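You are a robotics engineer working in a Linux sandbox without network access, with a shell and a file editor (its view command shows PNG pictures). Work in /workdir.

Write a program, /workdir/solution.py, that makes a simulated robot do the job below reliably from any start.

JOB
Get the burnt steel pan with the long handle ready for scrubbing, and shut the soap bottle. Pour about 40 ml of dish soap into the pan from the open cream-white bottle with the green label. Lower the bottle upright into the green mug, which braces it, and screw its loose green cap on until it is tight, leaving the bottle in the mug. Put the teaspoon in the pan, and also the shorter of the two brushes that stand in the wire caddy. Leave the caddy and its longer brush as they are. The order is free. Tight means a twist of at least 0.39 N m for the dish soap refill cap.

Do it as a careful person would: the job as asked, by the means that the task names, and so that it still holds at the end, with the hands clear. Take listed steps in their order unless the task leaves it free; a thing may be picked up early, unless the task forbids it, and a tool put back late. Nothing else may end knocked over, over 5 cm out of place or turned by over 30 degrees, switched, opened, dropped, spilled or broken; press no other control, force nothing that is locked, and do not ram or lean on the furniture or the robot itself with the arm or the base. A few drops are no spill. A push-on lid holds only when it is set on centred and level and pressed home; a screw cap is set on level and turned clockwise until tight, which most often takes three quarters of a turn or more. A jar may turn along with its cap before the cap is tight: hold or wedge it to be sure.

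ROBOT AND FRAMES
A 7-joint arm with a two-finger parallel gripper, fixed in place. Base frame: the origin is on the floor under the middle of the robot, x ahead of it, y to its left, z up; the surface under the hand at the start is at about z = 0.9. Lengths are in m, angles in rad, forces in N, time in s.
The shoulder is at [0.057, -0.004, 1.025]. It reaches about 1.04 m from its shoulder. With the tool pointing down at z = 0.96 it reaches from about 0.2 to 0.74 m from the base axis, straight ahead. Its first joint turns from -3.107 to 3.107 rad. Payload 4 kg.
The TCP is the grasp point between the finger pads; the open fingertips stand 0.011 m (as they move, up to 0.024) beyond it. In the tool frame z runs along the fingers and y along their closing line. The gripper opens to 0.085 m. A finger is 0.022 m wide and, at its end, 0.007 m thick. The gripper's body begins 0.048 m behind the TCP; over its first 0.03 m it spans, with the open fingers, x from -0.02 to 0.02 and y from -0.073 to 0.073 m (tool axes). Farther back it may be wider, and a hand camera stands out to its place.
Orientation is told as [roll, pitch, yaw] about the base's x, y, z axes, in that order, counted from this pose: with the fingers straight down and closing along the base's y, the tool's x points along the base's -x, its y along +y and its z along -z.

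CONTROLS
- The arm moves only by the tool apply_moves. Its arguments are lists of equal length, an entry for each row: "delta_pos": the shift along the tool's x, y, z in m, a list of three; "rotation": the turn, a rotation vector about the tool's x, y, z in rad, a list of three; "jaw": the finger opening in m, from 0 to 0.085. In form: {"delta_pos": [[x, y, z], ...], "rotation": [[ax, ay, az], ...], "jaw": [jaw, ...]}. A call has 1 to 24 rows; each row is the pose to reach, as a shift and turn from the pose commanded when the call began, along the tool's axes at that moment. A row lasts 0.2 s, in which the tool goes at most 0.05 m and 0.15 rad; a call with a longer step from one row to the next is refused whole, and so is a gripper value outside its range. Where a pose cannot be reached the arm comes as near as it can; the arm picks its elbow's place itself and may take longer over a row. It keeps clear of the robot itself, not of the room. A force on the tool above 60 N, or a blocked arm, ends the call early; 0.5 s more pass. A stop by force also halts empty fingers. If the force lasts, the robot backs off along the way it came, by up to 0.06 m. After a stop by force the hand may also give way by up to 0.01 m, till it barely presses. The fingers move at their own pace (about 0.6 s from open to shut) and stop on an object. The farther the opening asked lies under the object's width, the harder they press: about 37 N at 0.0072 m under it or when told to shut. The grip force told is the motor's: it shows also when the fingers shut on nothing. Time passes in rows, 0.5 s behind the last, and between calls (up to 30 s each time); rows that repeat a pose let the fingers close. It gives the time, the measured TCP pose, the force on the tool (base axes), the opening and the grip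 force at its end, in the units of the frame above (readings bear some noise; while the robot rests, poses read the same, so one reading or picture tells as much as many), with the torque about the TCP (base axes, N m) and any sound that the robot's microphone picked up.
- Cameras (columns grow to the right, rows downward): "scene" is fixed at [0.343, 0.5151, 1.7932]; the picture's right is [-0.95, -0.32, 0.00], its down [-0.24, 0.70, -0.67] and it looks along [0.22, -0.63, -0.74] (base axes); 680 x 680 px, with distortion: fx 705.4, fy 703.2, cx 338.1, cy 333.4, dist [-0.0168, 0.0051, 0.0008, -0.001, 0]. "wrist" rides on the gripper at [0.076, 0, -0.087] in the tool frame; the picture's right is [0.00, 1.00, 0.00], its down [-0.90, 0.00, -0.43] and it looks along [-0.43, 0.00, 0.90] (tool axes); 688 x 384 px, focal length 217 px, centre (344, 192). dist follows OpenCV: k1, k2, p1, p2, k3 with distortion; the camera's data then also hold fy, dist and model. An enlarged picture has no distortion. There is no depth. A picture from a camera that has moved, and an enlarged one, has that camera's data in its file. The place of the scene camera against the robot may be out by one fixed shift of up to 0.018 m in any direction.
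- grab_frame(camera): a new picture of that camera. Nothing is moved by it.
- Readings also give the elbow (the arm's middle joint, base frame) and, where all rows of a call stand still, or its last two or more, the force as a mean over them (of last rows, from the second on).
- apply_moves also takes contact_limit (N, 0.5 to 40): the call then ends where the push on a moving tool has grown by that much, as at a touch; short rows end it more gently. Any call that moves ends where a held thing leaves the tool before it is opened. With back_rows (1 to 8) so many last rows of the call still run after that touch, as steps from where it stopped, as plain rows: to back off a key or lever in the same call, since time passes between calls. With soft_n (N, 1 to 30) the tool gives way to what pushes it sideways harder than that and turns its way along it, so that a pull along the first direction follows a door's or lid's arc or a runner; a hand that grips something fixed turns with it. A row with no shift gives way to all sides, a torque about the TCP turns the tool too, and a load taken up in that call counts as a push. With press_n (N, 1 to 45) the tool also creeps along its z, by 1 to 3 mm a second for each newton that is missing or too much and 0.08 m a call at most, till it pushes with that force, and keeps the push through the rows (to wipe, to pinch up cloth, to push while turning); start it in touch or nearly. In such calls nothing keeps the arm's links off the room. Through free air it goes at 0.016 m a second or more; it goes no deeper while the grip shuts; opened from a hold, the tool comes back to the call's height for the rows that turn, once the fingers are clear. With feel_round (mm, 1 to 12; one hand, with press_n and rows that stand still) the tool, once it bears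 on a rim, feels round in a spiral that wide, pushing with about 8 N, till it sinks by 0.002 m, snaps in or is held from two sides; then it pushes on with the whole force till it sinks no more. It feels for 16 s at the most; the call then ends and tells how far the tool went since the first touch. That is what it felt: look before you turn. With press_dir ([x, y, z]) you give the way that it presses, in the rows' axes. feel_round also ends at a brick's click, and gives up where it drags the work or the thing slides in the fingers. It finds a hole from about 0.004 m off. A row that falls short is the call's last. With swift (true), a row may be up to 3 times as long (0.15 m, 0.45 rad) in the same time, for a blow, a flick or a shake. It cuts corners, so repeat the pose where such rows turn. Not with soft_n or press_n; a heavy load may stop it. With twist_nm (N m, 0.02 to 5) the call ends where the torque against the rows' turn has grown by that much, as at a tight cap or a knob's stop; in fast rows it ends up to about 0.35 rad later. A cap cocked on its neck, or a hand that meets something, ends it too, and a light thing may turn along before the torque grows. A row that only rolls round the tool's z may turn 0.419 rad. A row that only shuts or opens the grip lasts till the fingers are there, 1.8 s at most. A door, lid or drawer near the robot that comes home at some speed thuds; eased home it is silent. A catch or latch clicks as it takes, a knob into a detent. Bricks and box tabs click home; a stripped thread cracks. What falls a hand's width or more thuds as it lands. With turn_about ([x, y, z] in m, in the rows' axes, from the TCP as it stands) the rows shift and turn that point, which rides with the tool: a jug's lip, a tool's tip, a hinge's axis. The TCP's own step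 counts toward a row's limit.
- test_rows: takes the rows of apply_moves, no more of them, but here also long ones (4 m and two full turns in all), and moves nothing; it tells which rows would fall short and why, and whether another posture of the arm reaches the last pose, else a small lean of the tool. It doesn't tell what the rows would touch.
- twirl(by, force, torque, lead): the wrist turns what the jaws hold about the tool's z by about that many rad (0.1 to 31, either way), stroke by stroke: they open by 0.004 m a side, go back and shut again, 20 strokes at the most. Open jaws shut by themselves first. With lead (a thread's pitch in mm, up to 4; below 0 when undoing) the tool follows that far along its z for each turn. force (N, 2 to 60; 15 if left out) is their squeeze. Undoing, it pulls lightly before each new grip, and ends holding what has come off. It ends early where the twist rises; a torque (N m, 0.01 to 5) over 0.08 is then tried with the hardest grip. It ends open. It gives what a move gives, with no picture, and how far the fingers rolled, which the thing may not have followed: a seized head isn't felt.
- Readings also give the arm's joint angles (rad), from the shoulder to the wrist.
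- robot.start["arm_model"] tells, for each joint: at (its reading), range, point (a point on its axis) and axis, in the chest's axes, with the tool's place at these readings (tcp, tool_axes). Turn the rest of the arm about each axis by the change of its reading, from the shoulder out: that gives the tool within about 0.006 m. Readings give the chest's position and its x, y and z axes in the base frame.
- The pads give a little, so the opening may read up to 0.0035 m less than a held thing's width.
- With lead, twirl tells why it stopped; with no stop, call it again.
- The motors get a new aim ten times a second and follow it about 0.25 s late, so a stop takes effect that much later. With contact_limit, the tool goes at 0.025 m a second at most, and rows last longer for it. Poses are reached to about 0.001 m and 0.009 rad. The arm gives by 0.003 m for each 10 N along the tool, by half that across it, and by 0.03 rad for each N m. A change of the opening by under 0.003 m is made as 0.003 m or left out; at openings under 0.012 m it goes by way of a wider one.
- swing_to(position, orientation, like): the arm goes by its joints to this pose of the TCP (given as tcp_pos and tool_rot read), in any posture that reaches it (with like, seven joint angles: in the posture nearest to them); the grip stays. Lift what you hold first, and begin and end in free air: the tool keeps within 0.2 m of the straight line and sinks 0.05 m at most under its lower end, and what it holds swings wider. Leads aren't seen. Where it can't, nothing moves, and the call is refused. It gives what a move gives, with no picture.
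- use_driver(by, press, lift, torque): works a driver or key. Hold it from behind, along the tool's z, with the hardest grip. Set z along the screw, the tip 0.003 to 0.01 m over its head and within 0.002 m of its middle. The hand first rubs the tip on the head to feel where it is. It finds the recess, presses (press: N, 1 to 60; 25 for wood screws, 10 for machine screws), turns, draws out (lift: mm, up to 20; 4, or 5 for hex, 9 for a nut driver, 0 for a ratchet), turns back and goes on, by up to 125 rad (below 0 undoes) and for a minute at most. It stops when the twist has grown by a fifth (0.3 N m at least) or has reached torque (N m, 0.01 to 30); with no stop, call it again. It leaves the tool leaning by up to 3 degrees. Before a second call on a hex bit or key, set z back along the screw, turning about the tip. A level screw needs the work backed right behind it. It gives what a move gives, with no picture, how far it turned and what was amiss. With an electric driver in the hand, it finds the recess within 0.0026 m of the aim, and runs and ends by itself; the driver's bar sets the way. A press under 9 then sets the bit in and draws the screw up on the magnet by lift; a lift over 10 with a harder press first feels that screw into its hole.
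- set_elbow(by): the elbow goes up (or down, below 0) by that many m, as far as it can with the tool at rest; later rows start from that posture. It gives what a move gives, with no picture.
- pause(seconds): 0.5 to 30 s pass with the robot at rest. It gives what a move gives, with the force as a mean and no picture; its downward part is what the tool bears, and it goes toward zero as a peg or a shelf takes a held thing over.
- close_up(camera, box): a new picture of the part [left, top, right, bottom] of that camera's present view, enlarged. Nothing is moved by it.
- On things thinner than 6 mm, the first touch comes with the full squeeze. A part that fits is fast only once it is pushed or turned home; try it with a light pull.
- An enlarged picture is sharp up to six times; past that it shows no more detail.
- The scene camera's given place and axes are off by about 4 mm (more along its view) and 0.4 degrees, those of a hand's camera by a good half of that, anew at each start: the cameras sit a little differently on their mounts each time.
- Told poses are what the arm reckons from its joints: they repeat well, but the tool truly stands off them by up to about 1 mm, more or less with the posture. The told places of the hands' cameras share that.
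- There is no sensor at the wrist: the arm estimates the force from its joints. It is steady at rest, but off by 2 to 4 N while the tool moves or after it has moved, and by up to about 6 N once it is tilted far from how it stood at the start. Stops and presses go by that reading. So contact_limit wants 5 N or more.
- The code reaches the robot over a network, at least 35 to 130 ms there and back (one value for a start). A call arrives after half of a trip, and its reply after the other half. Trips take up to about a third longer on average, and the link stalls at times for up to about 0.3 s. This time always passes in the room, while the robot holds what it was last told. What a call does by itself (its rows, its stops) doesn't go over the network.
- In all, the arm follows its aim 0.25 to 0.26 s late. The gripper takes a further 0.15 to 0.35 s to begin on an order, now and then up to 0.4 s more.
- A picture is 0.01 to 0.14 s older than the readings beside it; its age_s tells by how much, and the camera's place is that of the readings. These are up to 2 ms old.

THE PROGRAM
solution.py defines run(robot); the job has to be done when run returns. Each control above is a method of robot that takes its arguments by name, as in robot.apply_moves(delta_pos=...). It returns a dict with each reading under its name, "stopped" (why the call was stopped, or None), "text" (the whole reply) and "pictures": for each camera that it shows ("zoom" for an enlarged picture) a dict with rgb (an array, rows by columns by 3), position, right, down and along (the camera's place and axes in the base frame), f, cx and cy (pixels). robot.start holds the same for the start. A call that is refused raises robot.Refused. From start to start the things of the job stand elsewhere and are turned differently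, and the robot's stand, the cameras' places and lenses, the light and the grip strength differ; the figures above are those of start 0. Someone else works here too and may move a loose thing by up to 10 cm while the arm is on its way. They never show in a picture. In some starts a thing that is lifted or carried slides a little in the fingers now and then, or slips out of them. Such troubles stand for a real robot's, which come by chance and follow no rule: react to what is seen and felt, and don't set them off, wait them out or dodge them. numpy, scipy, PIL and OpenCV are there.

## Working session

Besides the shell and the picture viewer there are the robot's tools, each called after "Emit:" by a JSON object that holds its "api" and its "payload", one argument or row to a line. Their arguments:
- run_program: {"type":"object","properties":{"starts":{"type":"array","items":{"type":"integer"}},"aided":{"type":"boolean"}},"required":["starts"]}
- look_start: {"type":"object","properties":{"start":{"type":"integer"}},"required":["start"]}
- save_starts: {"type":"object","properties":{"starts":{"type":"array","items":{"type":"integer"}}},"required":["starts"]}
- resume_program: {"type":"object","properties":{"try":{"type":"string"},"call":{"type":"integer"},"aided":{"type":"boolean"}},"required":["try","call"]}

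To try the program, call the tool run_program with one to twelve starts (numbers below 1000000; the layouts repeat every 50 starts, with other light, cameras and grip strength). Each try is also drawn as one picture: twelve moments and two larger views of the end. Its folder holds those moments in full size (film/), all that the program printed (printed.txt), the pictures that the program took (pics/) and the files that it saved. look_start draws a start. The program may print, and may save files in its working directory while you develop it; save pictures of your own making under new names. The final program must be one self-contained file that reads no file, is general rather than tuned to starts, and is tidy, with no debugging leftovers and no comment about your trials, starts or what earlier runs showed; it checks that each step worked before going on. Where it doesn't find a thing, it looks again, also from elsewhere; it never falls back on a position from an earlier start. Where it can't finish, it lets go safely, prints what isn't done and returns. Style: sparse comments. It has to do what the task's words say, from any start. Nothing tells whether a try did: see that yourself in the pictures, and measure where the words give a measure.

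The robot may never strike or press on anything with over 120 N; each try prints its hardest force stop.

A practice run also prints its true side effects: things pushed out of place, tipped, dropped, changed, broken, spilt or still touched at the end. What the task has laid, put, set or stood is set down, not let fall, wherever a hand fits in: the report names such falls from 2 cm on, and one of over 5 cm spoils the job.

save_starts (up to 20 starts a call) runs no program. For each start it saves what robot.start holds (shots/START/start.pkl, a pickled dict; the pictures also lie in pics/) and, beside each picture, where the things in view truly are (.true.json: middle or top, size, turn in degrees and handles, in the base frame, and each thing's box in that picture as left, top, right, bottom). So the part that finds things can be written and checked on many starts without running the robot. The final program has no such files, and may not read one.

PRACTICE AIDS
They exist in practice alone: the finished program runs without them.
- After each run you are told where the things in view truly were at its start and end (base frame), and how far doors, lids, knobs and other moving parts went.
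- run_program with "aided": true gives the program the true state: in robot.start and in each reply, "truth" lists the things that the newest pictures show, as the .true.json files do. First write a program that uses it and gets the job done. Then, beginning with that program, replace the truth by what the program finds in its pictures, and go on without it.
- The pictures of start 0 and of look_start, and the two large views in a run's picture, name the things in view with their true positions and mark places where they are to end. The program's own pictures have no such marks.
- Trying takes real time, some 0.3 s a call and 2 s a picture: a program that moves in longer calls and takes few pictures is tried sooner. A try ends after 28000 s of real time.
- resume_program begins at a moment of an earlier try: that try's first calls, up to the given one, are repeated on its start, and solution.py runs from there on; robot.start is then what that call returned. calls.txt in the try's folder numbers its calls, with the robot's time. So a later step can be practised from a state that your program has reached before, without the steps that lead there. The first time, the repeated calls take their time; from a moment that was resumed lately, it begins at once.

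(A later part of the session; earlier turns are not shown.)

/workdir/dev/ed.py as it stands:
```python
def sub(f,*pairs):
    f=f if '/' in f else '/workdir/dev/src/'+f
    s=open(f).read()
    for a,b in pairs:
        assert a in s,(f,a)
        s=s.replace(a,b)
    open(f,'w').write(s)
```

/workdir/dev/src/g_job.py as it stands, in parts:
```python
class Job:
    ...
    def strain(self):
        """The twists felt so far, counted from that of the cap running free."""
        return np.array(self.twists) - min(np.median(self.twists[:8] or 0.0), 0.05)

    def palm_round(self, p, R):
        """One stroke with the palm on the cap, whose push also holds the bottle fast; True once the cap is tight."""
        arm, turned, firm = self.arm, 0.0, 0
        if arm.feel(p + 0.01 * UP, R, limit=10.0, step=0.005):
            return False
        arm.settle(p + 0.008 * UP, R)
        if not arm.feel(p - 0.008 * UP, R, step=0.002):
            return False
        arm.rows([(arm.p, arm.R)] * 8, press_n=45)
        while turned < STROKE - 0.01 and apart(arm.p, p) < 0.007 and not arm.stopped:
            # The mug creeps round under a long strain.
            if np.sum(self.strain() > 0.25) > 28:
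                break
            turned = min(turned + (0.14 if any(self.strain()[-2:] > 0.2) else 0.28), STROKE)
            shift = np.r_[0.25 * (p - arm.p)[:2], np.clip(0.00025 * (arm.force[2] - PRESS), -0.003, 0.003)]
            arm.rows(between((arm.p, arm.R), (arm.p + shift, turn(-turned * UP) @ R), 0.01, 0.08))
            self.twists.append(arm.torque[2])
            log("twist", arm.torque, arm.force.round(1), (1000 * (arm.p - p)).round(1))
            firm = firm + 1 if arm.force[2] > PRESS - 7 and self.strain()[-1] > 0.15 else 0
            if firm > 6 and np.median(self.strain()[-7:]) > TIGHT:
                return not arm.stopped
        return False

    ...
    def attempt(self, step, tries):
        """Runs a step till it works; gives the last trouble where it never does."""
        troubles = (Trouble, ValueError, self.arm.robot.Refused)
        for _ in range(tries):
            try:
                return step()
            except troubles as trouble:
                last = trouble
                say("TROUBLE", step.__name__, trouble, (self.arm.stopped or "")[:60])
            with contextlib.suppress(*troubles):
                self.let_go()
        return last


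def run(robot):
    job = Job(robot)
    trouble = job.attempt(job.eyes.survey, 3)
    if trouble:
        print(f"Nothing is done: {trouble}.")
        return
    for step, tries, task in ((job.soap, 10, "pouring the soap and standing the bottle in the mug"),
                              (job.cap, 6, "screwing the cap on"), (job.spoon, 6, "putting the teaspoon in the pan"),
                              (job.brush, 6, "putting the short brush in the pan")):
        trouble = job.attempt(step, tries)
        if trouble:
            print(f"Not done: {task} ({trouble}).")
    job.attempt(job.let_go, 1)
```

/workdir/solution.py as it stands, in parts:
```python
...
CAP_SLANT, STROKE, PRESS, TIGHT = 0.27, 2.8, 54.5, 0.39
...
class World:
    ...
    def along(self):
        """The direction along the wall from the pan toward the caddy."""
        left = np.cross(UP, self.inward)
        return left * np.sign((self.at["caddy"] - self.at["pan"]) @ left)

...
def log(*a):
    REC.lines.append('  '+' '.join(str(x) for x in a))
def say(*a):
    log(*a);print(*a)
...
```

```bash
cd /workdir/dev; cat src/f_plan.py; grep -n "log(\|say(" src/[a-d]*.py
```

```text
class Hold:
    """Where the mouth of the held bottle is and how its axis runs, in the tool's axes."""

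    SQUARE = tool_axes(0.0, BOTTLE_TILT).T @ UP

    def __init__(self, seen, axis):
        self.seen, self.mouth, self.axis = seen, seen * [1, 0, 1], unit(axis * [1, 0, 1])
        self.foot = self.mouth - BOTTLE_H * self.axis

    def steady(self, seen):
        return np.linalg.norm(seen - self.seen) < 0.001

    def slid(self, seen):
        """The hold after the bottle has crept round in the pads, or has sunk and swung about its centre of weight."""
        shift, lever = seen - self.seen, BOTTLE_H - BOTTLE_GRIP_H if self.steady(seen) else 0.11
        return Hold(seen, lever * self.axis + shift - (shift @ self.axis) * self.axis)

    def spheres(self):
        edge = self.foot + 0.006 * self.axis + (BOTTLE_R - 0.006) * ring(8) @ turn_between(UP, self.axis).T
        return np.vstack([beads(self.foot + BOTTLE_R * self.axis, self.foot + SHOULDER_H * self.axis, BOTTLE_R, 6),
                          beads(self.mouth - 0.035 * self.axis, self.mouth - 0.01 * self.axis, 0.018, 2),
                          np.c_[edge, np.full(8, 0.007)]])

    def upright(self, foot, azimuth):
        R = tool_axes(azimuth, BOTTLE_TILT) @ turn_between(self.axis, self.SQUARE)
        return foot - R @ self.foot, R

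    def tipped(self, spot, azimuth, side, angle):
        """The bottle rolled to one side, with its lip as near to the spot as the pan's rim lets it come."""
        level = self.upright(spot, azimuth)[1]
        R = turn(-side * angle * heading(azimuth)) @ level
        body = min(BOTTLE_H * np.cos(angle), (0.075 + 0.0185 * np.cos(angle)) / np.tan(angle + 1e-6))
        height = max(spot[2] - COUNTER, PAN_H + 0.02 + 0.0185 * np.sin(angle) + body + 0.03 * np.cos(angle))
        lip = self.mouth + side * NECK_R * level.T @ heading(azimuth + np.pi / 2)
        return above(spot, height) - R @ lip, R


class Planner:
    """Picks the poses of each grasp and placement for things where they were last seen."""

    def __init__(self, arm, world):
        self.arm, self.world, self.radial = arm, world, arm.model.radial

    def bottle_grasp(self):
        foot = self.world.at["bottle"]
        grasp = foot + BOTTLE_GRIP_H * UP
        options = []
        for offset in np.arange(-2.0, 2.01, 0.2):
            azimuth = self.radial(foot) + offset
            R = tool_axes(azimuth, BOTTLE_TILT)
            ready = grasp - 0.08 * heading(azimuth) + 0.02 * UP
            q = self.arm.model.solve(ready, R)
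            if q is not None:
                options.append((0.1 * abs(abs(offset) - 0.7) + 0.6 * (q[5] < 0),
                                [(ready, R), (grasp, R), (above(grasp, BOTTLE_GRIP_H + CARRY_H), R)], None))
        return self.arm.choose(options, skip=("bottle", "mug") if self.world.braced() else ("bottle",), jaw=OPEN)[0][:2]

    def carries(self, hold, goal, azimuth):
        """Ways to carry the upright bottle to above the goal, turning sooner or later on the way."""
        start, facing = self.arm.p + self.arm.R @ hold.foot, azimuth_of(self.arm.R[:, 2])
        first, last = wrap(facing - self.radial(start)), wrap(azimuth - self.radial(goal))
        for gone, turned in ((0.5, 0.5), (0.15, 0.65), (0.9, 0.15)):
            half = above(start + gone * (goal - start), CARRY_H)
            yield [hold.upright(half, self.radial(half) + first + turned * (last - first)),
                   hold.upright(above(goal, CARRY_H), azimuth)]

    def pour(self, hold, steepest):
        """The way to the pan, and the lip's spot, the azimuth and the side to pour with."""
        pan = self.world.at["pan"]
        now = wrap(azimuth_of(self.arm.R[:, 2]) - self.radial(self.arm.p))
        options = []
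        for offset, side, shy in itertools.product(np.arange(-1.2, 1.21, 0.2), (-1, 1), (0.0, 0.5, 1.0)):
            azimuth = self.radial(pan) + offset
            spot = (above(pan, 0.155 + 0.045 * shy) - 0.02 * shy * heading(azimuth)
                    - side * (0.012 + 0.014 * shy) * heading(azimuth + np.pi / 2))
            roll = [hold.tipped(spot, azimuth, side, angle) for angle in np.linspace(0, steepest, 13)]
            if self.arm.room(roll[::-4], ("bottle",))[0] > 0.003:
                options += [(0.05 * abs(offset - now) + 0.01 * k + 0.25 * shy, way + roll, (spot, azimuth, side))
                            for k, way in enumerate(self.carries(hold, spot, azimuth))]
        poses, label = self.arm.choose(options, skip=("bottle",), onward=True, enough=0.022)
        return poses[:2], label

    def stand(self, hold, place, skip):
        """The way to above the place where the bottle is to stand, and the azimuth there."""
        options = []
        for offset in np.arange(-2.1, 2.11, 0.3):
            azimuth = self.radial(place) + offset
            p, R = hold.upright(place, azimuth)
            down = [(p, R), (p - 0.08 * R[:, 2], R)]
            options += [(0.1 * abs(abs(offset) - 1.3) + 0.01 * k, way + down, azimuth)
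                        for k, way in enumerate(self.carries(hold, place, azimuth))]
        poses, azimuth = self.arm.choose(options, skip, onward=True)
        return poses[:2], azimuth

    def cap_grasp(self):
        cap = self.world.at["cap"]
        options = []
        for offset in np.arange(-2.4, 2.41, 0.3):
            for tilt in (0.0, 0.2, -0.2, 0.4, -0.4, 0.6):
                R = tool_axes(self.radial(cap) + offset, tilt)
                grasp = cap + (0.0105 + 0.005 * abs(tilt)) * UP - (0.0165 - 0.008 * abs(tilt)) * R[:, 2]
                options.append((0.03 * abs(offset) + 0.8 * abs(tilt), [(grasp - 0.06 * R[:, 2], R), (grasp, R)], None))
        return self.arm.choose(options, skip=("cap", "counter"), jaw=JAWS["cap"], enough=0.02)[0]

    def cap_turn(self, opening):
        """A grasp of the fallen cap, and the pose in which it rests a quarter turn nearer to lying on its opening."""
        cap, flat = self.world.at["cap"], opening[2] > 0.5

        def resting(R, opening):
            middle = above(cap, CAP_R * np.hypot(*opening[:2]) + CAP_H / 2 * abs(opening[2]))
            return middle + (0.004 if flat else -0.004) * opening - 0.0175 * R[:, 2], R

        options = []
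        for azimuth in azimuth_of(opening) + np.arange(0, 2 * np.pi, np.pi / 6 if flat else np.pi):
            for first, last in ((0.9, -0.67), (-0.67, 0.9), (0.55, -0.67), (-0.35, 0.9)):
                (p, R), after = resting(tool_axes(azimuth, first), opening), tool_axes(azimuth, last)
                turned = after @ R.T @ opening
                if turned[2] < (0.05 if flat else -0.9):
                    options.append((1.57 - abs(first - last), [(p - 0.04 * R[:, 2] + 0.03 * UP, R), (p, R)], resting(after, turned)))
        return self.arm.choose(options, skip=("cap", "counter"), jaw=JAWS["cap"], enough=0.02)

    def free_spot(self, radius):
        """The clearest of the places on the counter where the things stood at first, or between them."""
        spots = [(a + b) / 2 for a, b in itertools.combinations_with_replacement(self.world.spots, 2)]
        return max(spots, key=lambda spot: min(self.world.clearance(np.array([[*spot, radius]]), ("counter",)), 0.06)
                   - 0.1 * abs(apart(spot, self.arm.model.shoulder) - 0.45) - 0.2 * min(apart(spot, a) for a in self.world.spots))

    def set_down(self, rest, spot, jaw):
        """Poses that bring the hand down over the spot, as high and as tilted as in the pose of rest."""
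        p = np.r_[spot[:2], rest[0][2]]
        turns = [turn(angle * UP) @ rest[1] for angle in np.arange(0, 2 * np.pi, 0.35)]
        options = [(0.1 * np.linalg.norm(turn_of(R.T @ self.arm.R)), [(p + 0.06 * UP, R), (p, R)], None) for R in turns]
        return self.arm.choose(options, skip=("counter",), jaw=jaw, enough=0.02)[0]

    def over_neck(self, level, point, slant, jaw):
        """The tool's axes from which a point of the tool can be turned clockwise on the bottle's mouth."""
        mouth = self.world.at["bottle"] + BOTTLE_H * UP
        options = []
        for offset in np.arange(-3.0, 3.01, 0.3):
            start = self.radial(mouth) + offset - azimuth_of(level[:, 0])
            turns = [turn(UP * (start - angle)) @ level for angle in np.linspace(0, STROKE, 6)]
            cocked = turns[0] @ turn([0, -slant, 0])
            poses = [(mouth + 0.055 * UP - turns[0] @ point, turns[0])] + [(mouth - R @ point, R) for R in [cocked] + turns]
            options.append((0.1 * abs(offset - STROKE / 2), poses, turns[0]))
        return self.arm.choose(options, skip=("bottle",), jaw=jaw)[1]

    def rod_grasp(self, name):
        """Across the middle of a rod that lies on the counter, by preference with the camera toward the end that is to be up."""
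        point, way, jaw = self.world.at[name], self.world.facing[name] + np.pi * (name == "spoon"), JAWS[name]
        options = []
        for flip, tilt, lean in itertools.product((0.0, np.pi), (0.0, 0.2, -0.2, 0.4), (0.0, 0.2, -0.2)):
            R = turn(lean * heading(way)) @ tool_axes(way + flip, tilt)
            lift = 0.0015 + 0.011 * abs(np.sin(tilt)) + (0.007 + jaw / 2) * abs(np.sin(lean))
            grasp = above(point, lift) + 0.01 * heading(way + flip) - fingertip(0.0) * R[:, 2]
            options.append(((0.08 if name == "spoon" else 0.25) * flip + 0.8 * abs(tilt) + 0.2 * (tilt < 0) + 3.0 * abs(lean),
                            [(grasp - 0.07 * R[:, 2], R), (grasp, R)], None))
        return self.arm.choose(options, skip=(name, "counter"), jaw=jaw, enough=0.02)[0]

    def lay(self, end, along, slope, aside, jaw):
        """Poses that stand a held rod's end on the pan's floor, with the rod sloping up toward the far rim."""
        pan = self.world.at["pan"]
        options = []
        for offset in np.arange(-0.9, 0.91, 0.15):
            azimuth = self.radial(pan) + offset
            for steeper, share in ((0.0, 1.0), (0.1, 1.0), (0.0, 0.5), (0.2, 1.0), (0.2, 0.3), (0.35, 0.5), (0.55, 0.5)):
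                spot = above(pan, PAN_FLOOR) - 0.047 * heading(azimuth - np.arcsin(share * aside / 0.047))
                for lean in (0.0, 0.3):
                    over, R = (tool_axes(azimuth, slope + steeper + more) @ turn_between(along, np.eye(3)[0]) for more in (lean, 0))
                    options.append((0.15 * abs(offset) + 2.0 * steeper + 0.6 * (1 - share) + 0.2 * lean,
                                    [(spot + 0.09 * UP - over @ end, over), (spot - R @ end, R)], None))
        return self.arm.choose(options, skip=("counter",), jaw=jaw, enough=0.015)[0]
src/c_cam.py:82:            red, green, blue = cv2.split(np.log(cv2.GaussianBlur(self.rgb, (0, 0), blur) / np.float32(self.grey) + 0.06))
src/d_fit.py:40:    log("capped", round(score, 2), round(share, 2), xy.round(4))
src/d_fit.py:46:    log("score", round(score, 2))
src/d_fit.py:63:    log("score", round(score, 2))
src/d_fit.py:85:    log("score", round(score, 2))
src/d_fit.py:112:    log("score", round(score, 2), round(narrow, 4))
src/d_fit.py:144:    log("score", round(scores.max(), 2))
src/d_fit.py:161:    log("score", round(top, 2))
src/d_fit.py:170:    log("stem", round(score, 2))
src/d_fit.py:207:    log("moved", round(here, 2), round(match.max(), 2), shifts[match.argmax()].round(3), round(count[reach, reach] / inside.sum(), 2), round(match[np.linalg.norm(shifts, axis=1) > 0.03].max(), 2))
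src/d_fit.py:217:    log("in pan", np.sum(inside & (change > 0.12)))
```

```bash
cd /workdir/dev; cat src/c_cam.py src/d_a_score.py
```

```text
EYE = np.array([0.076, 0.0, -0.087])
EYE_AXES = np.array([[0.0, 1.0, 0.0], [-0.902, 0.0, -0.4317], [-0.4317, 0.0, 0.902]])


def blocked(eye, rays, spheres):
    offsets = spheres[:, :3] - eye
    tangent = np.sum(offsets ** 2, axis=1) - spheres[:, 3] ** 2
    return (rays @ offsets[tangent > 0].T > np.sqrt(tangent[tangent > 0])).any(-1)


def hand_blocks(jaw):
    """Corners of convex blocks that hold the parts of the gripper which its own camera sees."""
    half, tip = jaw / 2, fingertip(jaw)
    plates = ((0.012, [(half, tip + 0.0015), (half + 0.009, tip + 0.0015), (half + 0.018, tip - 0.04), (half, tip - 0.04)]),
              (0.021, [(half + 0.002, tip - 0.036), (half + 0.022, tip - 0.036), (half + 0.034, tip - 0.056),
                       (0.045, -0.1), (0.0, -0.075)]),
              (0.040, [(0.0, -0.064), (0.022, -0.064), (0.04, -0.085), (0.0, -0.085)]))
    return [np.array([[x, side * y, z] for x in (-depth, depth) for y, z in corners])
            for depth, corners in plates for side in (-1, 1)]


class View:
    """A picture with its camera. Colours are logarithms, counted from the given grey."""

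    def __init__(self, picture, grey=None, correction=None):
        self.told = np.array(picture["position"], float)
        self.told_axes = Rotation.from_matrix([picture["right"], picture["down"], picture["along"]]).as_matrix()
        self.focal = np.array([picture["f"], picture.get("fy", picture["f"])], float)
        self.centre = np.array([picture["cx"], picture["cy"]], float) - 0.5
        self.dist = picture.get("dist")
        self.correct(np.zeros(6) if correction is None else correction)
        self.rgb = np.asarray(picture["rgb"], np.float32)
        self.grey = np.median(self.rgb, axis=(0, 1)) + 1 if grey is None else grey
        self.hidden = np.zeros(self.rgb.shape[:2], np.uint8)
        self.blurred = {}

    def correct(self, correction):
        """Shifts and turns the camera in its own axes."""
        self.position = self.told + correction[:3] @ self.told_axes
        self.axes = turn(correction[3:]) @ self.told_axes

    def hand(self):
        """The tool's pose that goes with a picture of the hand's camera."""
        R = self.told_axes.T @ EYE_AXES
        return self.told - R @ EYE, R

    def project(self, P):
        local = (np.asarray(P, float) - self.position) @ self.axes.T
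        flat = local[..., :2] / np.maximum(local[..., 2:], 1e-3)
        if self.dist is not None:
            k1, k2, p1, p2, k3 = self.dist
            x, y = np.clip(flat[..., 0], -1.5, 1.5), np.clip(flat[..., 1], -1.5, 1.5)
            r2 = x * x + y * y
            gain = 1 + r2 * (k1 + r2 * (k2 + r2 * k3))
            flat = np.stack([x * gain + 2 * p1 * x * y + p2 * (r2 + 2 * x * x),
                             y * gain + p1 * (r2 + 2 * y * y) + 2 * p2 * x * y], -1)
        return flat * self.focal + self.centre

    def ray(self, pixel):
        flat = (np.asarray(pixel, float) - self.centre) / self.focal
        return unit(np.concatenate([flat, np.ones_like(flat[..., :1])], -1) @ self.axes)

    def scale(self, P):
        """Pixels to the metre at a point."""
        return self.focal[0] / np.maximum((P - self.position) @ self.axes[2], 0.01)

    def hide(self, spheres, blocks=()):
        rows, columns = self.hidden.shape
        rays = self.ray(np.stack(np.meshgrid(np.arange(1.5, columns, 4), np.arange(1.5, rows, 4)), -1))
        hit = blocked(self.position, rays, spheres).astype(np.uint8)
        self.hidden |= cv2.resize(hit, (columns, rows), interpolation=cv2.INTER_NEAREST)
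        self.blurred = {}
        for block in blocks:
            cv2.fillConvexPoly(self.hidden, cv2.convexHull(np.clip(self.project(block), -2e4, 2e4).astype(np.int32)), 1)

    def sample(self, P, blur=0.7):
        """Lightness, green over red and green over blue at the points; NaN where they are out of sight."""
        blur = max(0.5, round(2 * blur) / 2)
        if blur not in self.blurred:
            red, green, blue = cv2.split(np.log(cv2.GaussianBlur(self.rgb, (0, 0), blur) / np.float32(self.grey) + 0.06))
            self.blurred[blur] = cv2.merge([(red + 2 * green + blue) / 4, green - red, green - blue])
            self.blurred[blur][self.hidden > 0] = np.nan
        pixels = np.clip(self.project(P), -9, 9999).astype(np.float32)
        count = pixels.size // 2
        values = cv2.remap(self.blurred[blur], np.resize(pixels, (count // 512 + 1, 512, 2)), None, cv2.INTER_LINEAR,
                           borderMode=cv2.BORDER_CONSTANT, borderValue=(np.nan,) * 3)
        return values.reshape(-1, 3)[:count].T.reshape(3, *pixels.shape[:-1])


def average(values, share=0.5):
    """The mean over the last axis; NaN where less than that share of it is in sight."""
    seen = np.isfinite(values).sum(-1)
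    return np.where(seen >= share * values.shape[-1], np.nansum(values, -1) / np.maximum(seen, 1), np.nan)


def lattice(halves, steps):
    axes = [np.arange(-round(half / step), round(half / step) + 1) * step for half, step in zip(halves, steps)]
    return np.stack(np.meshgrid(*axes, indexing="ij"), -1).reshape(-1, len(axes))


def patch(centre, half, step):
    return centre + lattice([half, half, 0], [step] * 3)


def peak(score, places):
    """The place with the best score, the middlemost where several tie, and that score."""
    scores = np.nan_to_num(score(places), nan=-1.0)
    tied = places[scores > scores.max() - 1e-4]
    return tied[np.linalg.norm(tied - tied.mean(0), axis=1).argmin()], float(scores.max())


def edge_marks(view, points, outward, measure, reach):
    """Where the measure falls most steeply across an outline: pixels, and normals scaled by how clear that is."""
    steps = np.linspace(-1.3, 1.3, 53) * reach
    scale = view.scale(points)
    pixel = 1 / np.median(scale)
    profile = measure(*view.sample(points[:, None] + steps[:, None] * outward[:, None], 1.0))
    width = max(0.1 * reach, 0.7 * pixel) / (steps[1] - steps[0])
    fall = -2.5 * width * ndimage.gaussian_filter1d(profile, width, axis=1, order=1, mode="nearest", truncate=2.5)
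    fall = np.nan_to_num(fall) * (np.abs(steps) <= reach) * (1 - 0.25 * (steps / reach) ** 2)
    tangent = unit(np.gradient(view.project(points), axis=0) + 1e-9)
    marks = view.project(points + steps[fall.argmax(1), None] * outward)
    return marks, tangent[:, ::-1] * [1, -1] / scale[:, None], ramp(fall.max(1), 0.02, 0.08)


def fit_outline(views, outline, params, spread, reaches):
    """Fits outline(params, view), a list of (points, outward, measure), to edges; also gives the share that fits."""
    prior = params = np.array(params, float)
    for reach in reaches:
        found = [edge_marks(view, *part, reach) for view in views for part in outline(params, view)]
        marks, normals, weights = (np.concatenate(column) for column in zip(*found))
        slack = reach / 4

        def misses(x):
            pixels = np.concatenate([view.project(part[0]) for view in views for part in outline(x, view)])
            return np.sum((pixels - marks) * normals, axis=1) / slack

        params = optimize.least_squares(lambda x: np.r_[weights * np.arcsinh(misses(x)), (x - prior) / spread],
                                        params, loss="soft_l1", x_scale=spread, max_nfev=25).x
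    return params, float(np.mean((weights > 0.3) & (np.abs(misses(params)) < 1.5)))


def circle(centre, radius, measure, axis=UP, span=(-np.pi, np.pi), count=72):
    outward = heading(np.linspace(*span, count, endpoint=False)) @ turn_between(UP, axis).T
    return centre + radius * outward, outward, measure


def disc(radius):
    return np.vstack([np.zeros((1, 3)), 0.5 * radius * ring(5), radius * ring(10)])


def flanks(view, places, axis=UP):
    """Unit vectors that run across both the axis and the line of sight."""
    return unit(np.cross(axis, places - view.position) + 1e-9)


def middle_value(values):
    """The median over the last axis of what is in sight."""
    rank = np.isfinite(values).sum(-1, keepdims=True) // 2
    return np.take_along_axis(np.sort(values, -1), rank, -1)


def green(lightness, over_red, over_blue):
    return np.minimum(over_red, 0.7 * over_blue + 0.05)


def mug_green(lightness, over_red, over_blue):
    return ramp(over_red, 0.25, 0.5) * ramp(over_blue, 0.1, 0.3) * ramp(over_red - over_blue, -0.15, 0.0)


def cream(lightness, over_red, over_blue):
    return 0.3 * lightness + np.minimum(over_red, 0.14) + 0.7 * np.minimum(over_blue, 0.07)


def tan(lightness, over_red, over_blue):
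    return ramp(over_blue - over_red, 0.12, 0.3) * ramp(-over_red, 0.02, 0.08) * ramp(over_red, -0.5, -0.33)


def mug_score(view, places):
    """A green wall under an opening that is light at its edge and dark at its floor."""
    out, to = ring(12), view.position - places
    wall = places[:, None, None] + MUG_R * 0.95 * out + np.array([0.02, 0.05, 0.075])[:, None, None] * UP
    shown = (to @ out.T - MUG_R) / np.linalg.norm(to, axis=1, keepdims=True)
    glaze = average(np.where(shown > 0.6 * shown.max(1, keepdims=True), mug_green(*view.sample(wall)).mean(1), np.nan), 0.15)
    inside = view.sample(places[:, None] + (MUG_H - 0.004) * UP + 0.032 * out)
    beside = places[:, None] + 0.05 * UP + np.array([-0.056, 0.056])[:, None] * flanks(view, places)[:, None]
    bare = 1 - average(ramp(green(*inside), 0.1, 0.4)) - 0.4 * np.nan_to_num(average(mug_green(*view.sample(beside))))
    floor = average(view.sample(places[:, None] + 0.02 * UP + disc(0.012))[0])
    handle = np.nan_to_num(mug_green(*view.sample(places[:, None] + 0.07 * UP + 0.058 * ring(36)))).max(1)
    well = average(ramp(inside[0] - floor[:, None], 0.15, 0.6)) ** 2 * handle
    slant = ramp(shown.max(1), 0.1, 0.25)
    return bare * (np.where(slant > 0, slant * glaze, 0) + np.where(slant < 1, (1 - slant) * well, 0))


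def bottle_score(view, places):
    """A light, faintly green shape of the bottle's outline."""
    heights = np.linspace(0.01, 0.18, 9)
    radii = np.interp(heights, [SHOULDER_H, NECK_H], [BOTTLE_R, NECK_R])[:, None]
    axis, across = places[:, None] + heights[:, None] * UP, flanks(view, places)[:, None]
    inner, outer = (view.sample(np.concatenate([axis + gap * across, axis - gap * across], 1))
                    for gap in (0.6 * radii, radii + 0.013))
    tinted = ramp(inner[1], 0.02, 0.07) * ramp(inner[2], -0.11, -0.04)
    return average(tinted * ramp(cream(*inner) - cream(*outer), 0.0, 0.15), 0.6)


def cap_score(view, places):
    """A yellowish green spot with no green round it."""
    centres = places[:, None] + CAP_H / 2 * UP
    inner, outer = view.sample(centres + disc(0.012)), green(*view.sample(centres + 0.033 * ring(12)))
    ground = np.clip(middle_value(outer), -0.05, 0.1)
    spot = ramp(green(*inner) - ground, 0.04, 0.16) * ramp(inner[2] - inner[1], -0.2, -0.05)
    return average(spot) * (1 - average(ramp(outer - ground, 0.06, 0.2), 0.2)) ** 2


def pan_score(view, places):
    """A burnt floor, seen through the rim, that is darker than what lies round the pan."""
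    floor = places[:, None] + PAN_FLOOR * UP + np.vstack([disc(0.035), 0.054 * ring(16)])
    share = (PAN_H - PAN_FLOOR) / (view.position[2] - floor[..., 2:])
    passing = floor + share * (view.position - floor) - places[:, None]
    lightness, over_red, _ = view.sample(floor, 0.002 * view.scale(places.mean(0)).clip(0, 2000))
    lightness[np.hypot(passing[..., 0], passing[..., 1]) > PAN_R - 0.005] = np.nan
    outer = view.sample(places[:, None] + PAN_H * UP + (PAN_R + 0.014) * ring(20))[0]
    burnt = ramp(middle_value(outer) - lightness, 0.25, 0.7) * ramp(over_red, -0.6, -0.4)
    return average(burnt, 0.2) * average(ramp(outer - middle_value(lightness), 0.2, 0.5), 0.3)


def handle_score(view, pan, azimuths):
    """A black bar that stands out from the pan toward each azimuth."""
    reach = np.linspace(0.105, PAN_REACH - 0.015, 10)[:, None]
    line = pan + reach * heading(azimuths)[:, None] + (0.052 + 0.19 * reach) * UP
    across = 0.021 * flanks(view, line, heading(azimuths)[:, None])
    left, bar, right = (view.sample(line + side * across)[0] for side in (-1, 0, 1))
    return average(ramp(left - bar, 0.05, 0.4) / 2 + ramp(right - bar, 0.05, 0.4) / 2) ** 2


def tuft_score(view, heads):
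    """A tan ball of a brush head's size."""
    across = flanks(view, heads)
    plane = np.stack([across, flanks(view, heads, across), 0 * across], 1)
    tuft, around = (average(tan(*view.sample(heads[:, None] + shape @ plane, 0.002 * view.scale(heads.mean(0)).clip(0, 2000))))
                    for shape in (disc(0.017), 0.04 * ring(12)))
    return tuft * (1 - 0.8 * around)


def wood_score(view, points, axis):
    """A pale rod of the brush handle's width through each point."""
    across = flanks(view, points, axis)
    inner, outer = (view.sample(np.stack([points - gap * across, points + gap * across]), 0.0005 * view.scale(points).mean())
                    for gap in (0.65 * BRUSH_R, 1.3 * BRUSH_R))
    wood = ramp(inner[0], -0.9, -0.3) * ramp(inner[1], -0.33, -0.2) * ramp(inner[2] - inner[1], -0.02, 0.08)
    steps = ramp(np.linalg.norm([1, 3, 3] * (inner - outer).T, axis=-1).T, 0.08, 0.8) * ramp((inner - outer)[0], -0.6, 0.0)
    return average(np.sqrt(np.prod(wood * steps, axis=0)))


def caddy_score(view, places):
    """Two tufts side by side, the lower of them over the place."""
    taller = [tuft_score(view, places + LONG_HEAD_H * UP + shift) for shift in 0.04 * ring(6)]
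    return tuft_score(view, places + BRUSH_HEAD_H * UP) * (0.25 + 0.75 * np.nan_to_num(taller, nan=0.3).max(0))


def agreed(score, views, *args):
    """A score over several views, counted a little lower where few of them see the place."""
    scores = np.array([score(view, *args) for view in views])
    return np.nansum(scores, 0) / (np.isfinite(scores).sum(0) + 0.15 * (len(views) - 1) + 1e-9)


def counter_map(view, centre, half, step):
    """The counter round a point, as if seen from straight above."""
    places = patch(centre, half, step)
    side = round(np.sqrt(len(places)))
    return view.sample(places.reshape(side, side, 3), 0.4 * step * view.scale(centre).clip(0, 4000))


def oddness(view, centre, half, step):
    """How much each point of the counter differs from the plain surface round it."""
    colour = counter_map(view, centre, half, step)
    unseen = np.isnan(colour[0])
    nearest = tuple(ndimage.distance_transform_edt(unseen, return_distances=False, return_indices=True))
    levels = np.clip(np.nan_to_num(np.dstack([layer[nearest] for layer in colour])) * 50 + 150, 0, 255).astype(np.uint8)
    plain = cv2.medianBlur(levels, 2 * round(0.022 / step) + 1)
    change = np.abs(levels - plain.astype(np.float32)) @ [0.02, 0.03, 0.03]
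    uneven = cv2.morphologyEx(plain[..., 0], cv2.MORPH_GRADIENT, np.ones((2 * round(0.005 / step) + 1,) * 2)) / 50
    return np.where(unseen, np.nan, ramp(change - 0.7 * uneven, 0.06, 0.3))


def spoon_scores(views, centre, half, step, azimuths):
    """For each place of a patch, how well a spoon's shape matches there, and the azimuth of its bowl."""
    odd = np.array([oddness(view, above(centre, 0.006), half + 0.102, step) for view in views], np.float32)
    looks = np.isfinite(odd).sum(0).astype(np.float32)
    seen, odd = np.sign(looks), np.nansum(odd, 0) / (looks + 0.1 * (len(views) - 1) + 1e-6)
    border, offsets = round(0.102 / step), patch(0, 0.102, step)
    scores = []
    for azimuth in azimuths:
        along, across = (offsets @ turn(azimuth * UP)).T[:2].reshape(2, 2 * border + 1, -1)
        oval, across = np.hypot((along - 0.048) / 0.022, across / 0.0145), np.abs(across)
        shaft = (along > -0.068) & (along < 0.022)
        zones = [shaft & (across < 0.003), oval < 0.9, shaft & (np.abs(across - 0.011) < 0.005),
                 (np.abs(oval - 1.4) < 0.3) & (along > 0.03)]
        zones += [(np.abs(along - end) < 0.012) & (across < 0.004) for end in (-0.085, 0.085)]
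        means = []
        for zone in zones:
            kernel = (zone / zone.sum()).astype(np.float32)
            total, share = (cv2.filter2D(layer, -1, kernel)[border:-border, border:-border] for layer in (odd, seen))
            means.append((total + 0.012) / (share + 0.08))
        handle, bowl, sides, halo, *ends = means
        shape = np.maximum(handle - sides, 0) * np.maximum(bowl - halo + 0.3 * handle, 0) / 1.3
        scores.append((np.sqrt(shape) * (1 - 0.6 * np.max(ends, 0))).ravel())
    return np.max(scores, 0), azimuths[np.argmax(scores, 0)]


def edge_direction(views, centre):
    """The azimuth, to a quarter turn, of the long straight edges on the counter."""
    angles, votes = np.radians(np.arange(0, 180, 0.5)), np.zeros(360)
    for view in views:
        slopes = np.nan_to_num(np.gradient(counter_map(view, centre, 0.5, 0.003)[0]))
        rows, columns = np.nonzero(np.hypot(*slopes) > 0.03)
        normals = np.arctan2(slopes[1], slopes[0])[rows, columns]
        for k, angle in enumerate(angles):
            fits = np.abs(np.sin(normals - angle)) < 0.15
            votes[k] += np.sum(np.bincount((rows[fits] * np.cos(angle) + columns[fits] * np.sin(angle) + 500.3).astype(int) // 2) ** 2.0)
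    return float(angles[votes.reshape(2, -1).sum(0).argmax()])


# For each thing: its score in wide pictures, and the least score that is worth a closer look.
LOOKS = {"bottle": (bottle_score, 0.3), "mug": (mug_score, 0.25), "cap": (cap_score, 0.25), "pan": (pan_score, 0.2),
         "caddy": (caddy_score, 0.15), "spoon": (None, 0.25),
         "brush": (lambda view, places: tuft_score(view, places + 0.02 * UP), 0.3)}


def search(name, views, centre, half, allowed):
    """The likeliest of the allowed places for a thing, its facing there and the score; or None."""
    score, least = LOOKS[name]
    step = 0.003 if name == "spoon" else 0.01
    half = step * round(half / step)
    places, azimuths = patch(above(centre), half, step), np.radians(np.arange(0.0, 360.0, 6.0))
    scores, facings, free = np.zeros(len(places)), np.zeros(len(places)), allowed(places)
    if name == "spoon":
        scores, facings = spoon_scores(views, centre, half, step, azimuths)
        scores = scores * free
    elif free.any():
        scores[free] = agreed(score, views, places[free])
    if name == "pan":
        floors, scores = scores, np.zeros(len(places))
        for k in np.argsort(-floors)[:300]:
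            handles = agreed(handle_score, views, places[k], azimuths)
            scores[k], facings[k] = floors[k] * (0.3 + 0.7 * handles.max()), azimuths[handles.argmax()]
    best = scores.argmax()
    return (places[best], facings[best], scores[best]) if scores[best] > least else None
```

```bash
cd /workdir/dev; cat src/d_fit.py
```

```text
def light(lightness, over_red, over_blue):
    return np.exp(lightness) / average(np.exp(lightness), 0.3)[..., None]


def dark(*colour):
    return -light(*colour)


def mouth_outline(mouth, axis=UP):
    return [circle(mouth, NECK_R, light, axis), circle(mouth, NECK_R - BOTTLE_WALL, dark, axis)]


def mouth_score(view, places, axis=UP):
    """How much a thin light ring like the bottle's mouth stands out round each place."""
    middle = NECK_R - BOTTLE_WALL / 2
    inner, rim, outer = (view.sample(places[:, None] + circle(0, middle + gap, None, axis, count=32)[0],
                                     0.0003 * view.scale(places.mean(0)))[0] for gap in (-0.0016, 0, 0.0016))
    return average(0.6 * np.tanh((rim - inner) / 0.15) + 0.4 * np.tanh((rim - outer) / 0.15), 0.6)


def near_mouth(view, mouth, axis, half):
    """The bottle's mouth as seen from a few centimetres away, or None."""
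    sight = turn_between(UP, unit(mouth - view.position))
    mouth, score = peak(lambda places: mouth_score(view, places, axis),
                        mouth + lattice([half] * 3, [0.0007, 0.0007, 0.0015]) @ sight.T)
    if score < 0.4:
        return None
    return fit_outline([view], lambda x, _: mouth_outline(x, axis), mouth, [0.002] * 3, (0.001, 0.0006, 0.0004))[0]


def fit_capped(view, foot):
    """The bottle as the cap on its neck shows it, or None."""
    cap, score = peak(lambda places: cap_score(view, places), patch(foot + (CAPPED_H - CAP_H) * UP, 0.024, 0.002))
    if score < 0.7:
        return None
    xy, share = fit_outline([view], lambda x, _: cap_outline(view, np.r_[x, cap[2]], cap), cap[:2], [0.01] * 2,
                            (0.008, 0.006, 0.003, 0.002))
    log("capped", round(score, 2), round(share, 2), xy.round(4))
    return (np.r_[xy, foot[2]], None) if share > 0.4 else None


def fit_bottle(view, foot, _):
    mouth, score = peak(lambda places: mouth_score(view, places), patch(foot + BOTTLE_H * UP, 0.028, 0.0007))
    log("score", round(score, 2))
    if score < 0.45:
        return fit_capped(view, foot)
    xy = fit_outline([view], lambda x, _: mouth_outline(np.r_[x, mouth[2]]), mouth[:2], [0.002] * 2, (0.001, 0.0005))[0]
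    return np.r_[xy, foot[2]], None


def mug_rim_score(view, places):
    """How much a thin green ring stands out round each place."""
    blur = 0.0006 * view.scale(places.mean(0))
    inner, rim, outer = (view.sample(places[:, None] + MUG_H * UP + (MUG_R + gap) * ring(32), blur)[1]
                         for gap in (-0.006, -0.0015, 0.003))
    return average(ramp(rim - inner, 0.015, 0.07) * (0.5 + 0.5 * ramp(rim - outer, 0.015, 0.07)))


def fit_mug(view, place, facing):
    place, score = peak(lambda places: mug_rim_score(view, places), patch(place, 0.03, 0.0012))
    log("score", round(score, 2))
    if score < 0.5:
        return None
    handles = np.nan_to_num(average(mug_green(*view.sample(place + 0.07 * UP + 0.058 * ring(72)[:, None] + disc(0.007)))))
    xy = fit_outline([view], lambda x, _: [circle(above(x, MUG_H), x[2], lambda *colour: colour[1])],
                     [*place[:2], MUG_R], [0.003] * 3, (0.003, 0.0015))[0]
    return above(xy), azimuth_of(handles ** 4 @ ring(72)) if handles.max() > 0.3 else facing


def pan_rim_score(view, places):
    """How well the burnt floor, its edge and the rim all show round each place."""
    blur, gap = 0.0008 * view.scale(places.mean(0)).clip(0, 4000), max(0.0025, 1.5 / view.scale(places.mean(0)))
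    rim = [view.sample(places[:, None] + PAN_H * UP + (PAN_R + side * gap) * ring(40), blur)[0] for side in (-1, 0, 1)]
    floor, wall = (view.sample(places[:, None] + PAN_FLOOR * UP + (PAN_FLOOR_R + side * gap) * ring(40), blur)[0]
                   for side in (-1, 1))
    edges = average(ramp(np.ptp(rim, axis=0), 0.05, 0.35), 0.25) + np.nan_to_num(average(ramp(wall - floor, 0.05, 0.35), 0.25))
    return pan_score(view, places) * edges / 2


def fit_pan(view, place, facing):
    for half, step in ((0.036, 0.003), (0.004, 0.0005)):
        place, score = peak(lambda places: pan_rim_score(view, places), patch(place, half, step))
    log("score", round(score, 2))
    if score < 0.4:
        return None
    azimuths = np.radians(np.arange(0.0, 360.0, 2.0))
    handles = np.nan_to_num(handle_score(view, place, azimuths))
    return place, azimuth_of((handles > 0.8 * handles.max()) @ heading(azimuths)) if handles.max() > 0.45 else facing


def cap_blob(view, centre):
    """The middle of the green shape near the centre, its least half width, and the direction of that."""
    across = turn_between(UP, unit(view.position - centre))[:, :2]
    tint = green(*view.sample(centre + lattice([0.036] * 2, [0.0005] * 2).reshape(145, 145, 2) @ across.T, 1.0))
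    ground, full = np.percentile(np.nan_to_num(tint), [30, 95])
    labels, _ = ndimage.label(ndimage.binary_opening(tint > ground + max(0.3 * (full - ground), 0.05), iterations=2))
    if not labels.any():
        return centre, 0.0, UP
    shape = cv2.moments(cv2.convexHull(np.argwhere(labels == np.bincount(labels[labels > 0]).argmax()).astype(np.int32)))
    spreads, axes = np.linalg.eigh(np.array([[shape["mu20"], shape["mu11"]], [shape["mu11"], shape["mu02"]]]) / shape["m00"])
    middle = 0.0005 * np.array([shape["m10"], shape["m01"]]) / shape["m00"] - 0.036
    return centre + across @ middle, 0.001 * np.sqrt(spreads[0]), across @ axes[:, 0]


def fit_cap(view, place, facing):
    """The loose cap. It has a facing, that of its axis, only where it lies on its side."""
    raised = (0.0 if facing is None else CAP_R - CAP_H / 2) * UP
    place, score = peak(lambda places: cap_score(view, places + raised), patch(place, 0.03, 0.003))
    middle, narrow, way = cap_blob(view, place + raised + CAP_H / 2 * UP)
    log("score", round(score, 2), round(narrow, 4))
    if score < 0.35 or not 0.007 < narrow < 0.023:
        return None
    sight = unit(view.position - middle)
    if sight[2] > 0.93 and view.position[2] > COUNTER + 0.26:
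        facing = None if narrow > 0.88 * CAP_R else azimuth_of(way)
    height = COUNTER + (CAP_H / 2 if facing is None else CAP_R)
    return above(middle + sight * (height - middle[2]) / sight[2]), facing


def cap_outline(view, foot, seen_at):
    """An upright cap's outline: its lower edge on the side that faces the camera, its upper edge on the other."""
    points, outward, measure = circle(foot, CAP_R - 0.0003, lambda _, over_red, over_blue: over_red + over_blue)
    away = outward @ (view.position - seen_at) < CAP_R
    return [(points + np.outer(away, CAP_H * UP), outward, measure)]


def cap_hollowness(view, face, axis):
    """How much a rim stands out from the middle of one of the cap's faces."""
    def contrast(places):
        inner, rim = (view.sample(places[:, None] + circle(0, radius, None, axis, count=32)[0], 1.5) for radius in (0.0135, 0.0167))
        return average(ramp(np.abs(rim[0] - inner[0]), 0.05, 0.25) * ramp(green(*rim), 0.08, 0.16))

    return peak(contrast, face + patch(0, 0.001, 0.0005) @ turn_between(UP, axis).T)[1]


def fit_spoon(view, place, facing):
    """The middle of the spoon and the azimuth of its bowl; only a picture from afar tells its two ends apart."""
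    swing = 180.0 if view.position[2] > COUNTER + 0.22 else 12.0
    for half, step, turns in ((0.03, 0.002, np.arange(-swing, swing + 1, 6.0)), (0.005, 0.001, np.arange(-6.0, 6.1, 1.5))):
        scores, facings = spoon_scores([view], place, half, step, (facing or 0.0) + np.radians(turns))
        place, facing = patch(place, half, step)[scores.argmax()], facings[scores.argmax()]
    log("score", round(scores.max(), 2))
    return (place, facing) if scores.max() > 0.35 else None


def fit_brush(view, place, _):
    """The brush where it lies on the counter: its middle and the azimuth of its head."""
    ways = ring(120)

    def score(rows):
        way = ways[rows[:, 3].astype(int)][:, None]
        handle = rows[:, None, :3] + np.linspace(-0.07, 0.015, 7)[:, None] * (way + 0.08 * UP) + 0.014 * UP
        return wood_score(view, handle, way) * tuft_score(view, rows[:, :3] + 0.054 * way[:, 0] + 0.02 * UP)

    middles = patch(place, 0.064, 0.004)
    rows = np.c_[np.repeat(middles, 40, 0), np.tile(np.arange(0, 120, 3), len(middles))]
    best, _ = peak(score, rows)
    best, top = peak(score, (best + lattice([0.006, 0.006, 0, 2], [0.001, 0.001, 1, 1])))
    log("score", round(top, 2))
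    return (best[:3], azimuth_of(ways[int(best[3])])) if top > 0.2 else None


def fit_stem(views, head):
    """The upright handle under the short brush's head: a point at the height of the grip, and its axis."""
    heights = np.linspace(-0.016, 0.012, 8)[:, None]
    grip, score = peak(lambda places: agreed(wood_score, views, places[:, None] + heights * UP, UP),
                       patch(above(head, BRUSH_GRIP_H), 0.028, 0.001))
    log("stem", round(score, 2))
    if score < 0.5:
        return None

    def sides(x, view):
        axis = np.r_[x[2:], 1.0]
        line = np.r_[x[:2], grip[2]] + heights * axis
        return [(line + BRUSH_R * out, out, lambda *colour: colour[0]) for out in np.multiply.outer([-1, 1], flanks(view, line, axis))]

    x = fit_outline(views, sides, [*grip[:2], 0, 0], [0.003, 0.003, 0.1, 0.1], (0.003, 0.0015))[0]
    return np.r_[x[:2], grip[2]], unit([*x[2:], 1.0])


FITS = {"bottle": fit_bottle, "mug": fit_mug, "pan": fit_pan, "cap": fit_cap, "spoon": fit_spoon, "brush": fit_brush}


def displacement(before, after, centre, radius):
    """How far the thing round a point has plainly shifted between two pictures of the fixed camera."""
    step, reach = 0.003, 37
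    size = round(radius / step)
    old, new = (counter_map(view, centre, count * step, step)[:2] for view, count in ((before, size), (after, size + reach)))
    inside = np.linalg.norm(patch(0, size * step, step), axis=1).reshape(old.shape[1:]) < radius
    known, seen = np.isfinite(old[0]) & inside, np.isfinite(new[0])

    def total(wide, narrow):
        return signal.correlate(np.where(seen, wide, 0.0), np.where(known, narrow, 0.0), "valid", "fft")

    count = total(1.0, 1.0) + 0.01
    joint = first = second = 0.0
    for a, b in zip(old, new):
        joint = joint + total(b, a) - total(1.0, a) * total(b, 1.0) / count
        first = first + total(1.0, a * a) - total(1.0, a) ** 2 / count
        second = second + total(b * b, 1.0) - total(b, 1.0) ** 2 / count
    match, share = (2 * joint / (first + second + 0.005 * count)).ravel(), count.ravel() / inside.sum()
    shifts = patch(0, reach * step, step)
    here = np.where(share > 0.1, match, 0.65)[np.linalg.norm(shifts, axis=1) < 0.008].max()
    match = np.where(share > 0.3, match, 0.0)
    log("moved", round(here, 2), round(match.max(), 2), shifts[match.argmax()].round(3), round(count[reach, reach] / inside.sum(), 2), round(match[np.linalg.norm(shifts, axis=1) > 0.03].max(), 2))
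    return shifts[match.argmax()] * (match.max() > max(0.65, here + 0.15))


def differ(before, after):
    """Whether something lies on the pan's floor in one map of it and not in the other."""
    inside = np.linalg.norm(patch(0, 0.06, 0.001), axis=1).reshape(121, 121) < 0.057
    old, new = (ndimage.gaussian_filter(floor[0], 1.0) for floor in (before, after))
    new = new - middle_value((new - old)[inside])
    change = np.maximum(new - ndimage.maximum_filter(old, 5), ndimage.minimum_filter(old, 5) - new)
    log("in pan", np.sum(inside & (change > 0.12)))
    return np.sum(inside & (change > 0.12)) > 400


def soap_level(view, mouth, axis):
    """The height of the soap in the bottle, from its edge on the far wall as seen through the mouth; or None."""
    heights = np.arange(SHOULDER_H, 0.015, -0.0002)
    foot = mouth - BOTTLE_H * axis
    wall = circle(foot, BOTTLE_R - BOTTLE_WALL, None, axis, azimuth_of(mouth - view.position) + np.array([-0.5, 0.5]), 70)[0]
    P = wall - np.outer(wall[:, 2] - foot[2], axis / axis[2]) + heights[:, None, None] * axis
    colour = view.sample(P, 0.5)
    for window in (mouth, mouth - (BOTTLE_H - NECK_H + 0.003) * axis):
        rays = P - view.position
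        passing = view.position + rays * ((window - view.position) @ axis / (rays @ axis))[..., None]
        colour[:, np.linalg.norm(passing - window, axis=-1) > NECK_R - BOTTLE_WALL - 0.0004] = np.nan
    lightness, over_red, over_blue = average(colour, 0.3)
    seen = np.flatnonzero(np.isfinite(lightness))
    if len(seen) < 100:
        return None
    red, blueness = (lightness - 0.75 * over_red + 0.25 * over_blue)[seen], (over_red - over_blue)[seen]
    blueness = ndimage.gaussian_filter1d(blueness, 8, mode="nearest")
    soapy = np.flatnonzero(blueness > np.minimum.accumulate(blueness) + 0.1)
    if len(soapy) < 15:
        return None
    fall = -10 * ndimage.gaussian_filter1d(red, 4, order=1, mode="nearest")
    fall[np.abs(np.arange(len(seen)) - soapy[0] + 20) > 45] = 0
    edges = signal.find_peaks(fall, height=max(0.06, 0.2 * fall.max()))[0]
    return float(heights[seen[edges[0]]]) if len(edges) else None


def millilitres(level):
    return 1e6 * np.pi * (BOTTLE_R - BOTTLE_WALL) ** 2 * (level - 0.002)


def capacity(angles):
    """How many millilitres the bottle keeps at these tilts."""
    heights = np.arange(0.0025, BOTTLE_H, 0.001)
    radii = np.interp(heights, [SHOULDER_H, NECK_H], [BOTTLE_R, NECK_R]) - BOTTLE_WALL
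    depth = np.clip(((BOTTLE_H - heights) / np.tan(angles)[..., None] - radii[-1]) / radii, -1, 1)
    return 1e3 * np.sum(radii ** 2 * (np.arccos(-depth) + depth * np.sqrt(1 - depth ** 2)), axis=-1)


def brim_angle(volume):
    """The tilt at which so many millilitres reach the lip."""
    angles = np.linspace(1.8, 0.6, 121)
    return float(np.interp(volume, capacity(angles), angles))


def outflow(excess, seconds):
    return excess - (excess ** -2.0 + 2 * RUNNINESS * seconds) ** -0.5
```

```bash
cd /workdir/dev; cp -r src src_040; cat > /tmp/e.py <<'EOF'
from ed import *
sub('g_job.py',
("            # The mug creeps round under a long strain.\n","            # A longer strain could turn the mug along.\n"),
("""                last = trouble
                say("TROUBLE", step.__name__, trouble, (self.arm.stopped or "")[:60])
""","""                last = trouble
                print(f"A step was broken off: {trouble}.")
                log("TROUBLE", step.__name__, trouble, (self.arm.stopped or "")[:60])
"""),
("""            if firm > 6 and np.median(self.strain()[-7:]) > TIGHT:
""","""            if firm > 6 and self.twist() > TIGHT:
"""),
("""    def palm_round(self, p, R):
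""","""    def twist(self):
        return float(np.median(self.strain()[-7:])) if self.twists else 0.0

    def palm_round(self, p, R):
"""),
("""    job.attempt(job.let_go, 1)
""","""    job.attempt(job.let_go, 1)
    print(f"Soap poured: {job.poured:.0f} ml. Twist on the cap: {job.twist():.2f} N m.")
"""))
EOF
PYTHONPATH=. python3 /tmp/e.py
cat > fin.py <<'EOF'
import glob,re,ast,collections
s=''.join(open(f).read() for f in sorted(glob.glob('/workdir/dev/src/[a-g]_*.py')))
s=''.join(l for l in s.splitlines(True) if not re.match(r'\s*(log|say)\(',l))
t=ast.parse(s)
open('/workdir/solution.py','w').write(s)
print(len(s.splitlines()),'lines; longest',sorted((len(l),i+1) for i,l in enumerate(s.splitlines()))[-8:])
names=collections.Counter(re.findall(r'[A-Za-z_]\w*',s))
for n in ast.walk(t):
    if isinstance(n,(ast.FunctionDef,ast.ClassDef)) and names[n.name]<2: print('unused def',n.name)
    if isinstance(n,ast.FunctionDef):
        st={x.id for x in ast.walk(n) if isinstance(x,ast.Name) and isinstance(x.ctx,ast.Store)}|{a.arg for a in n.args.args}
        ld={x.id for x in ast.walk(n) if isinstance(x,ast.Name) and isinstance(x.ctx,ast.Load)}
        u=st-ld-{'_','self'}
        if u: print('unused local',n.name,u)
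ld={x.id for x in ast.walk(t) if isinstance(x,ast.Name) and isinstance(x.ctx,ast.Load)}
for n in t.body:
    if isinstance(n,ast.Assign):
        for x in ast.walk(n):
            if isinstance(x,ast.Name) and isinstance(x.ctx,ast.Store) and x.id not in ld: print('unused const',x.id)
at={x.attr for x in ast.walk(t) if isinstance(x,ast.Attribute) and isinstance(x.ctx,ast.Load)}
for x in ast.walk(t):
    if isinstance(x,ast.Attribute) and isinstance(x.ctx,ast.Store) and x.attr not in at: print('unused attr',x.attr)
    if isinstance(x,ast.ClassDef):
        for m in x.body:
            if isinstance(m,ast.FunctionDef) and m.name not in at and not m.name.startswith('__'): print('unused method',m.name)
for n in t.body:
    if isinstance(n,ast.FunctionDef) and n.name not in ld: print('unused fn',n.name)
EOF
python3 fin.py; grep -n "#" ../solution.py; python3 -c "import pyflakes" 
```

```text
1975 lines; longest [(132, 923), (132, 1558), (133, 1509), (133, 1822), (134, 1117), (135, 965), (135, 1091), (137, 768)]
unused local green {'lightness'}
unused local mug_green {'lightness'}
unused local tan {'lightness'}
unused local light {'over_red', 'over_blue'}
unused attr time
unused fn run
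16:# Sizes of the things; heights count from each thing's foot.
24:# The soap runs at RUNNINESS times the cube of what stands over the lip (ml and s).
25:# Of the level's fall right after a dose, the share FILM is still on the bottle's wall.
772:# For each thing: its score in wide pictures, and the least score that is worth a closer look.
1055:# For each thing: the height of its top, the camera's distance from that, and half the width of its close-up.
1058:# Azimuth, reach, facing and tilt of the hand for pictures of the whole counter; the second round looks from elsewhere.
1308:        # The same shift from the same place is an alarm that a look from above has since disproved.
1578:        # Near pictures aren't asked again where they have once missed a thing that had not moved.
1844:            # A longer strain could turn the mug along.Traceback (most recent call last):
  File "<string>", line 1, in <module>
    import pyflakes
ModuleNotFoundError: No module named 'pyflakes'
```

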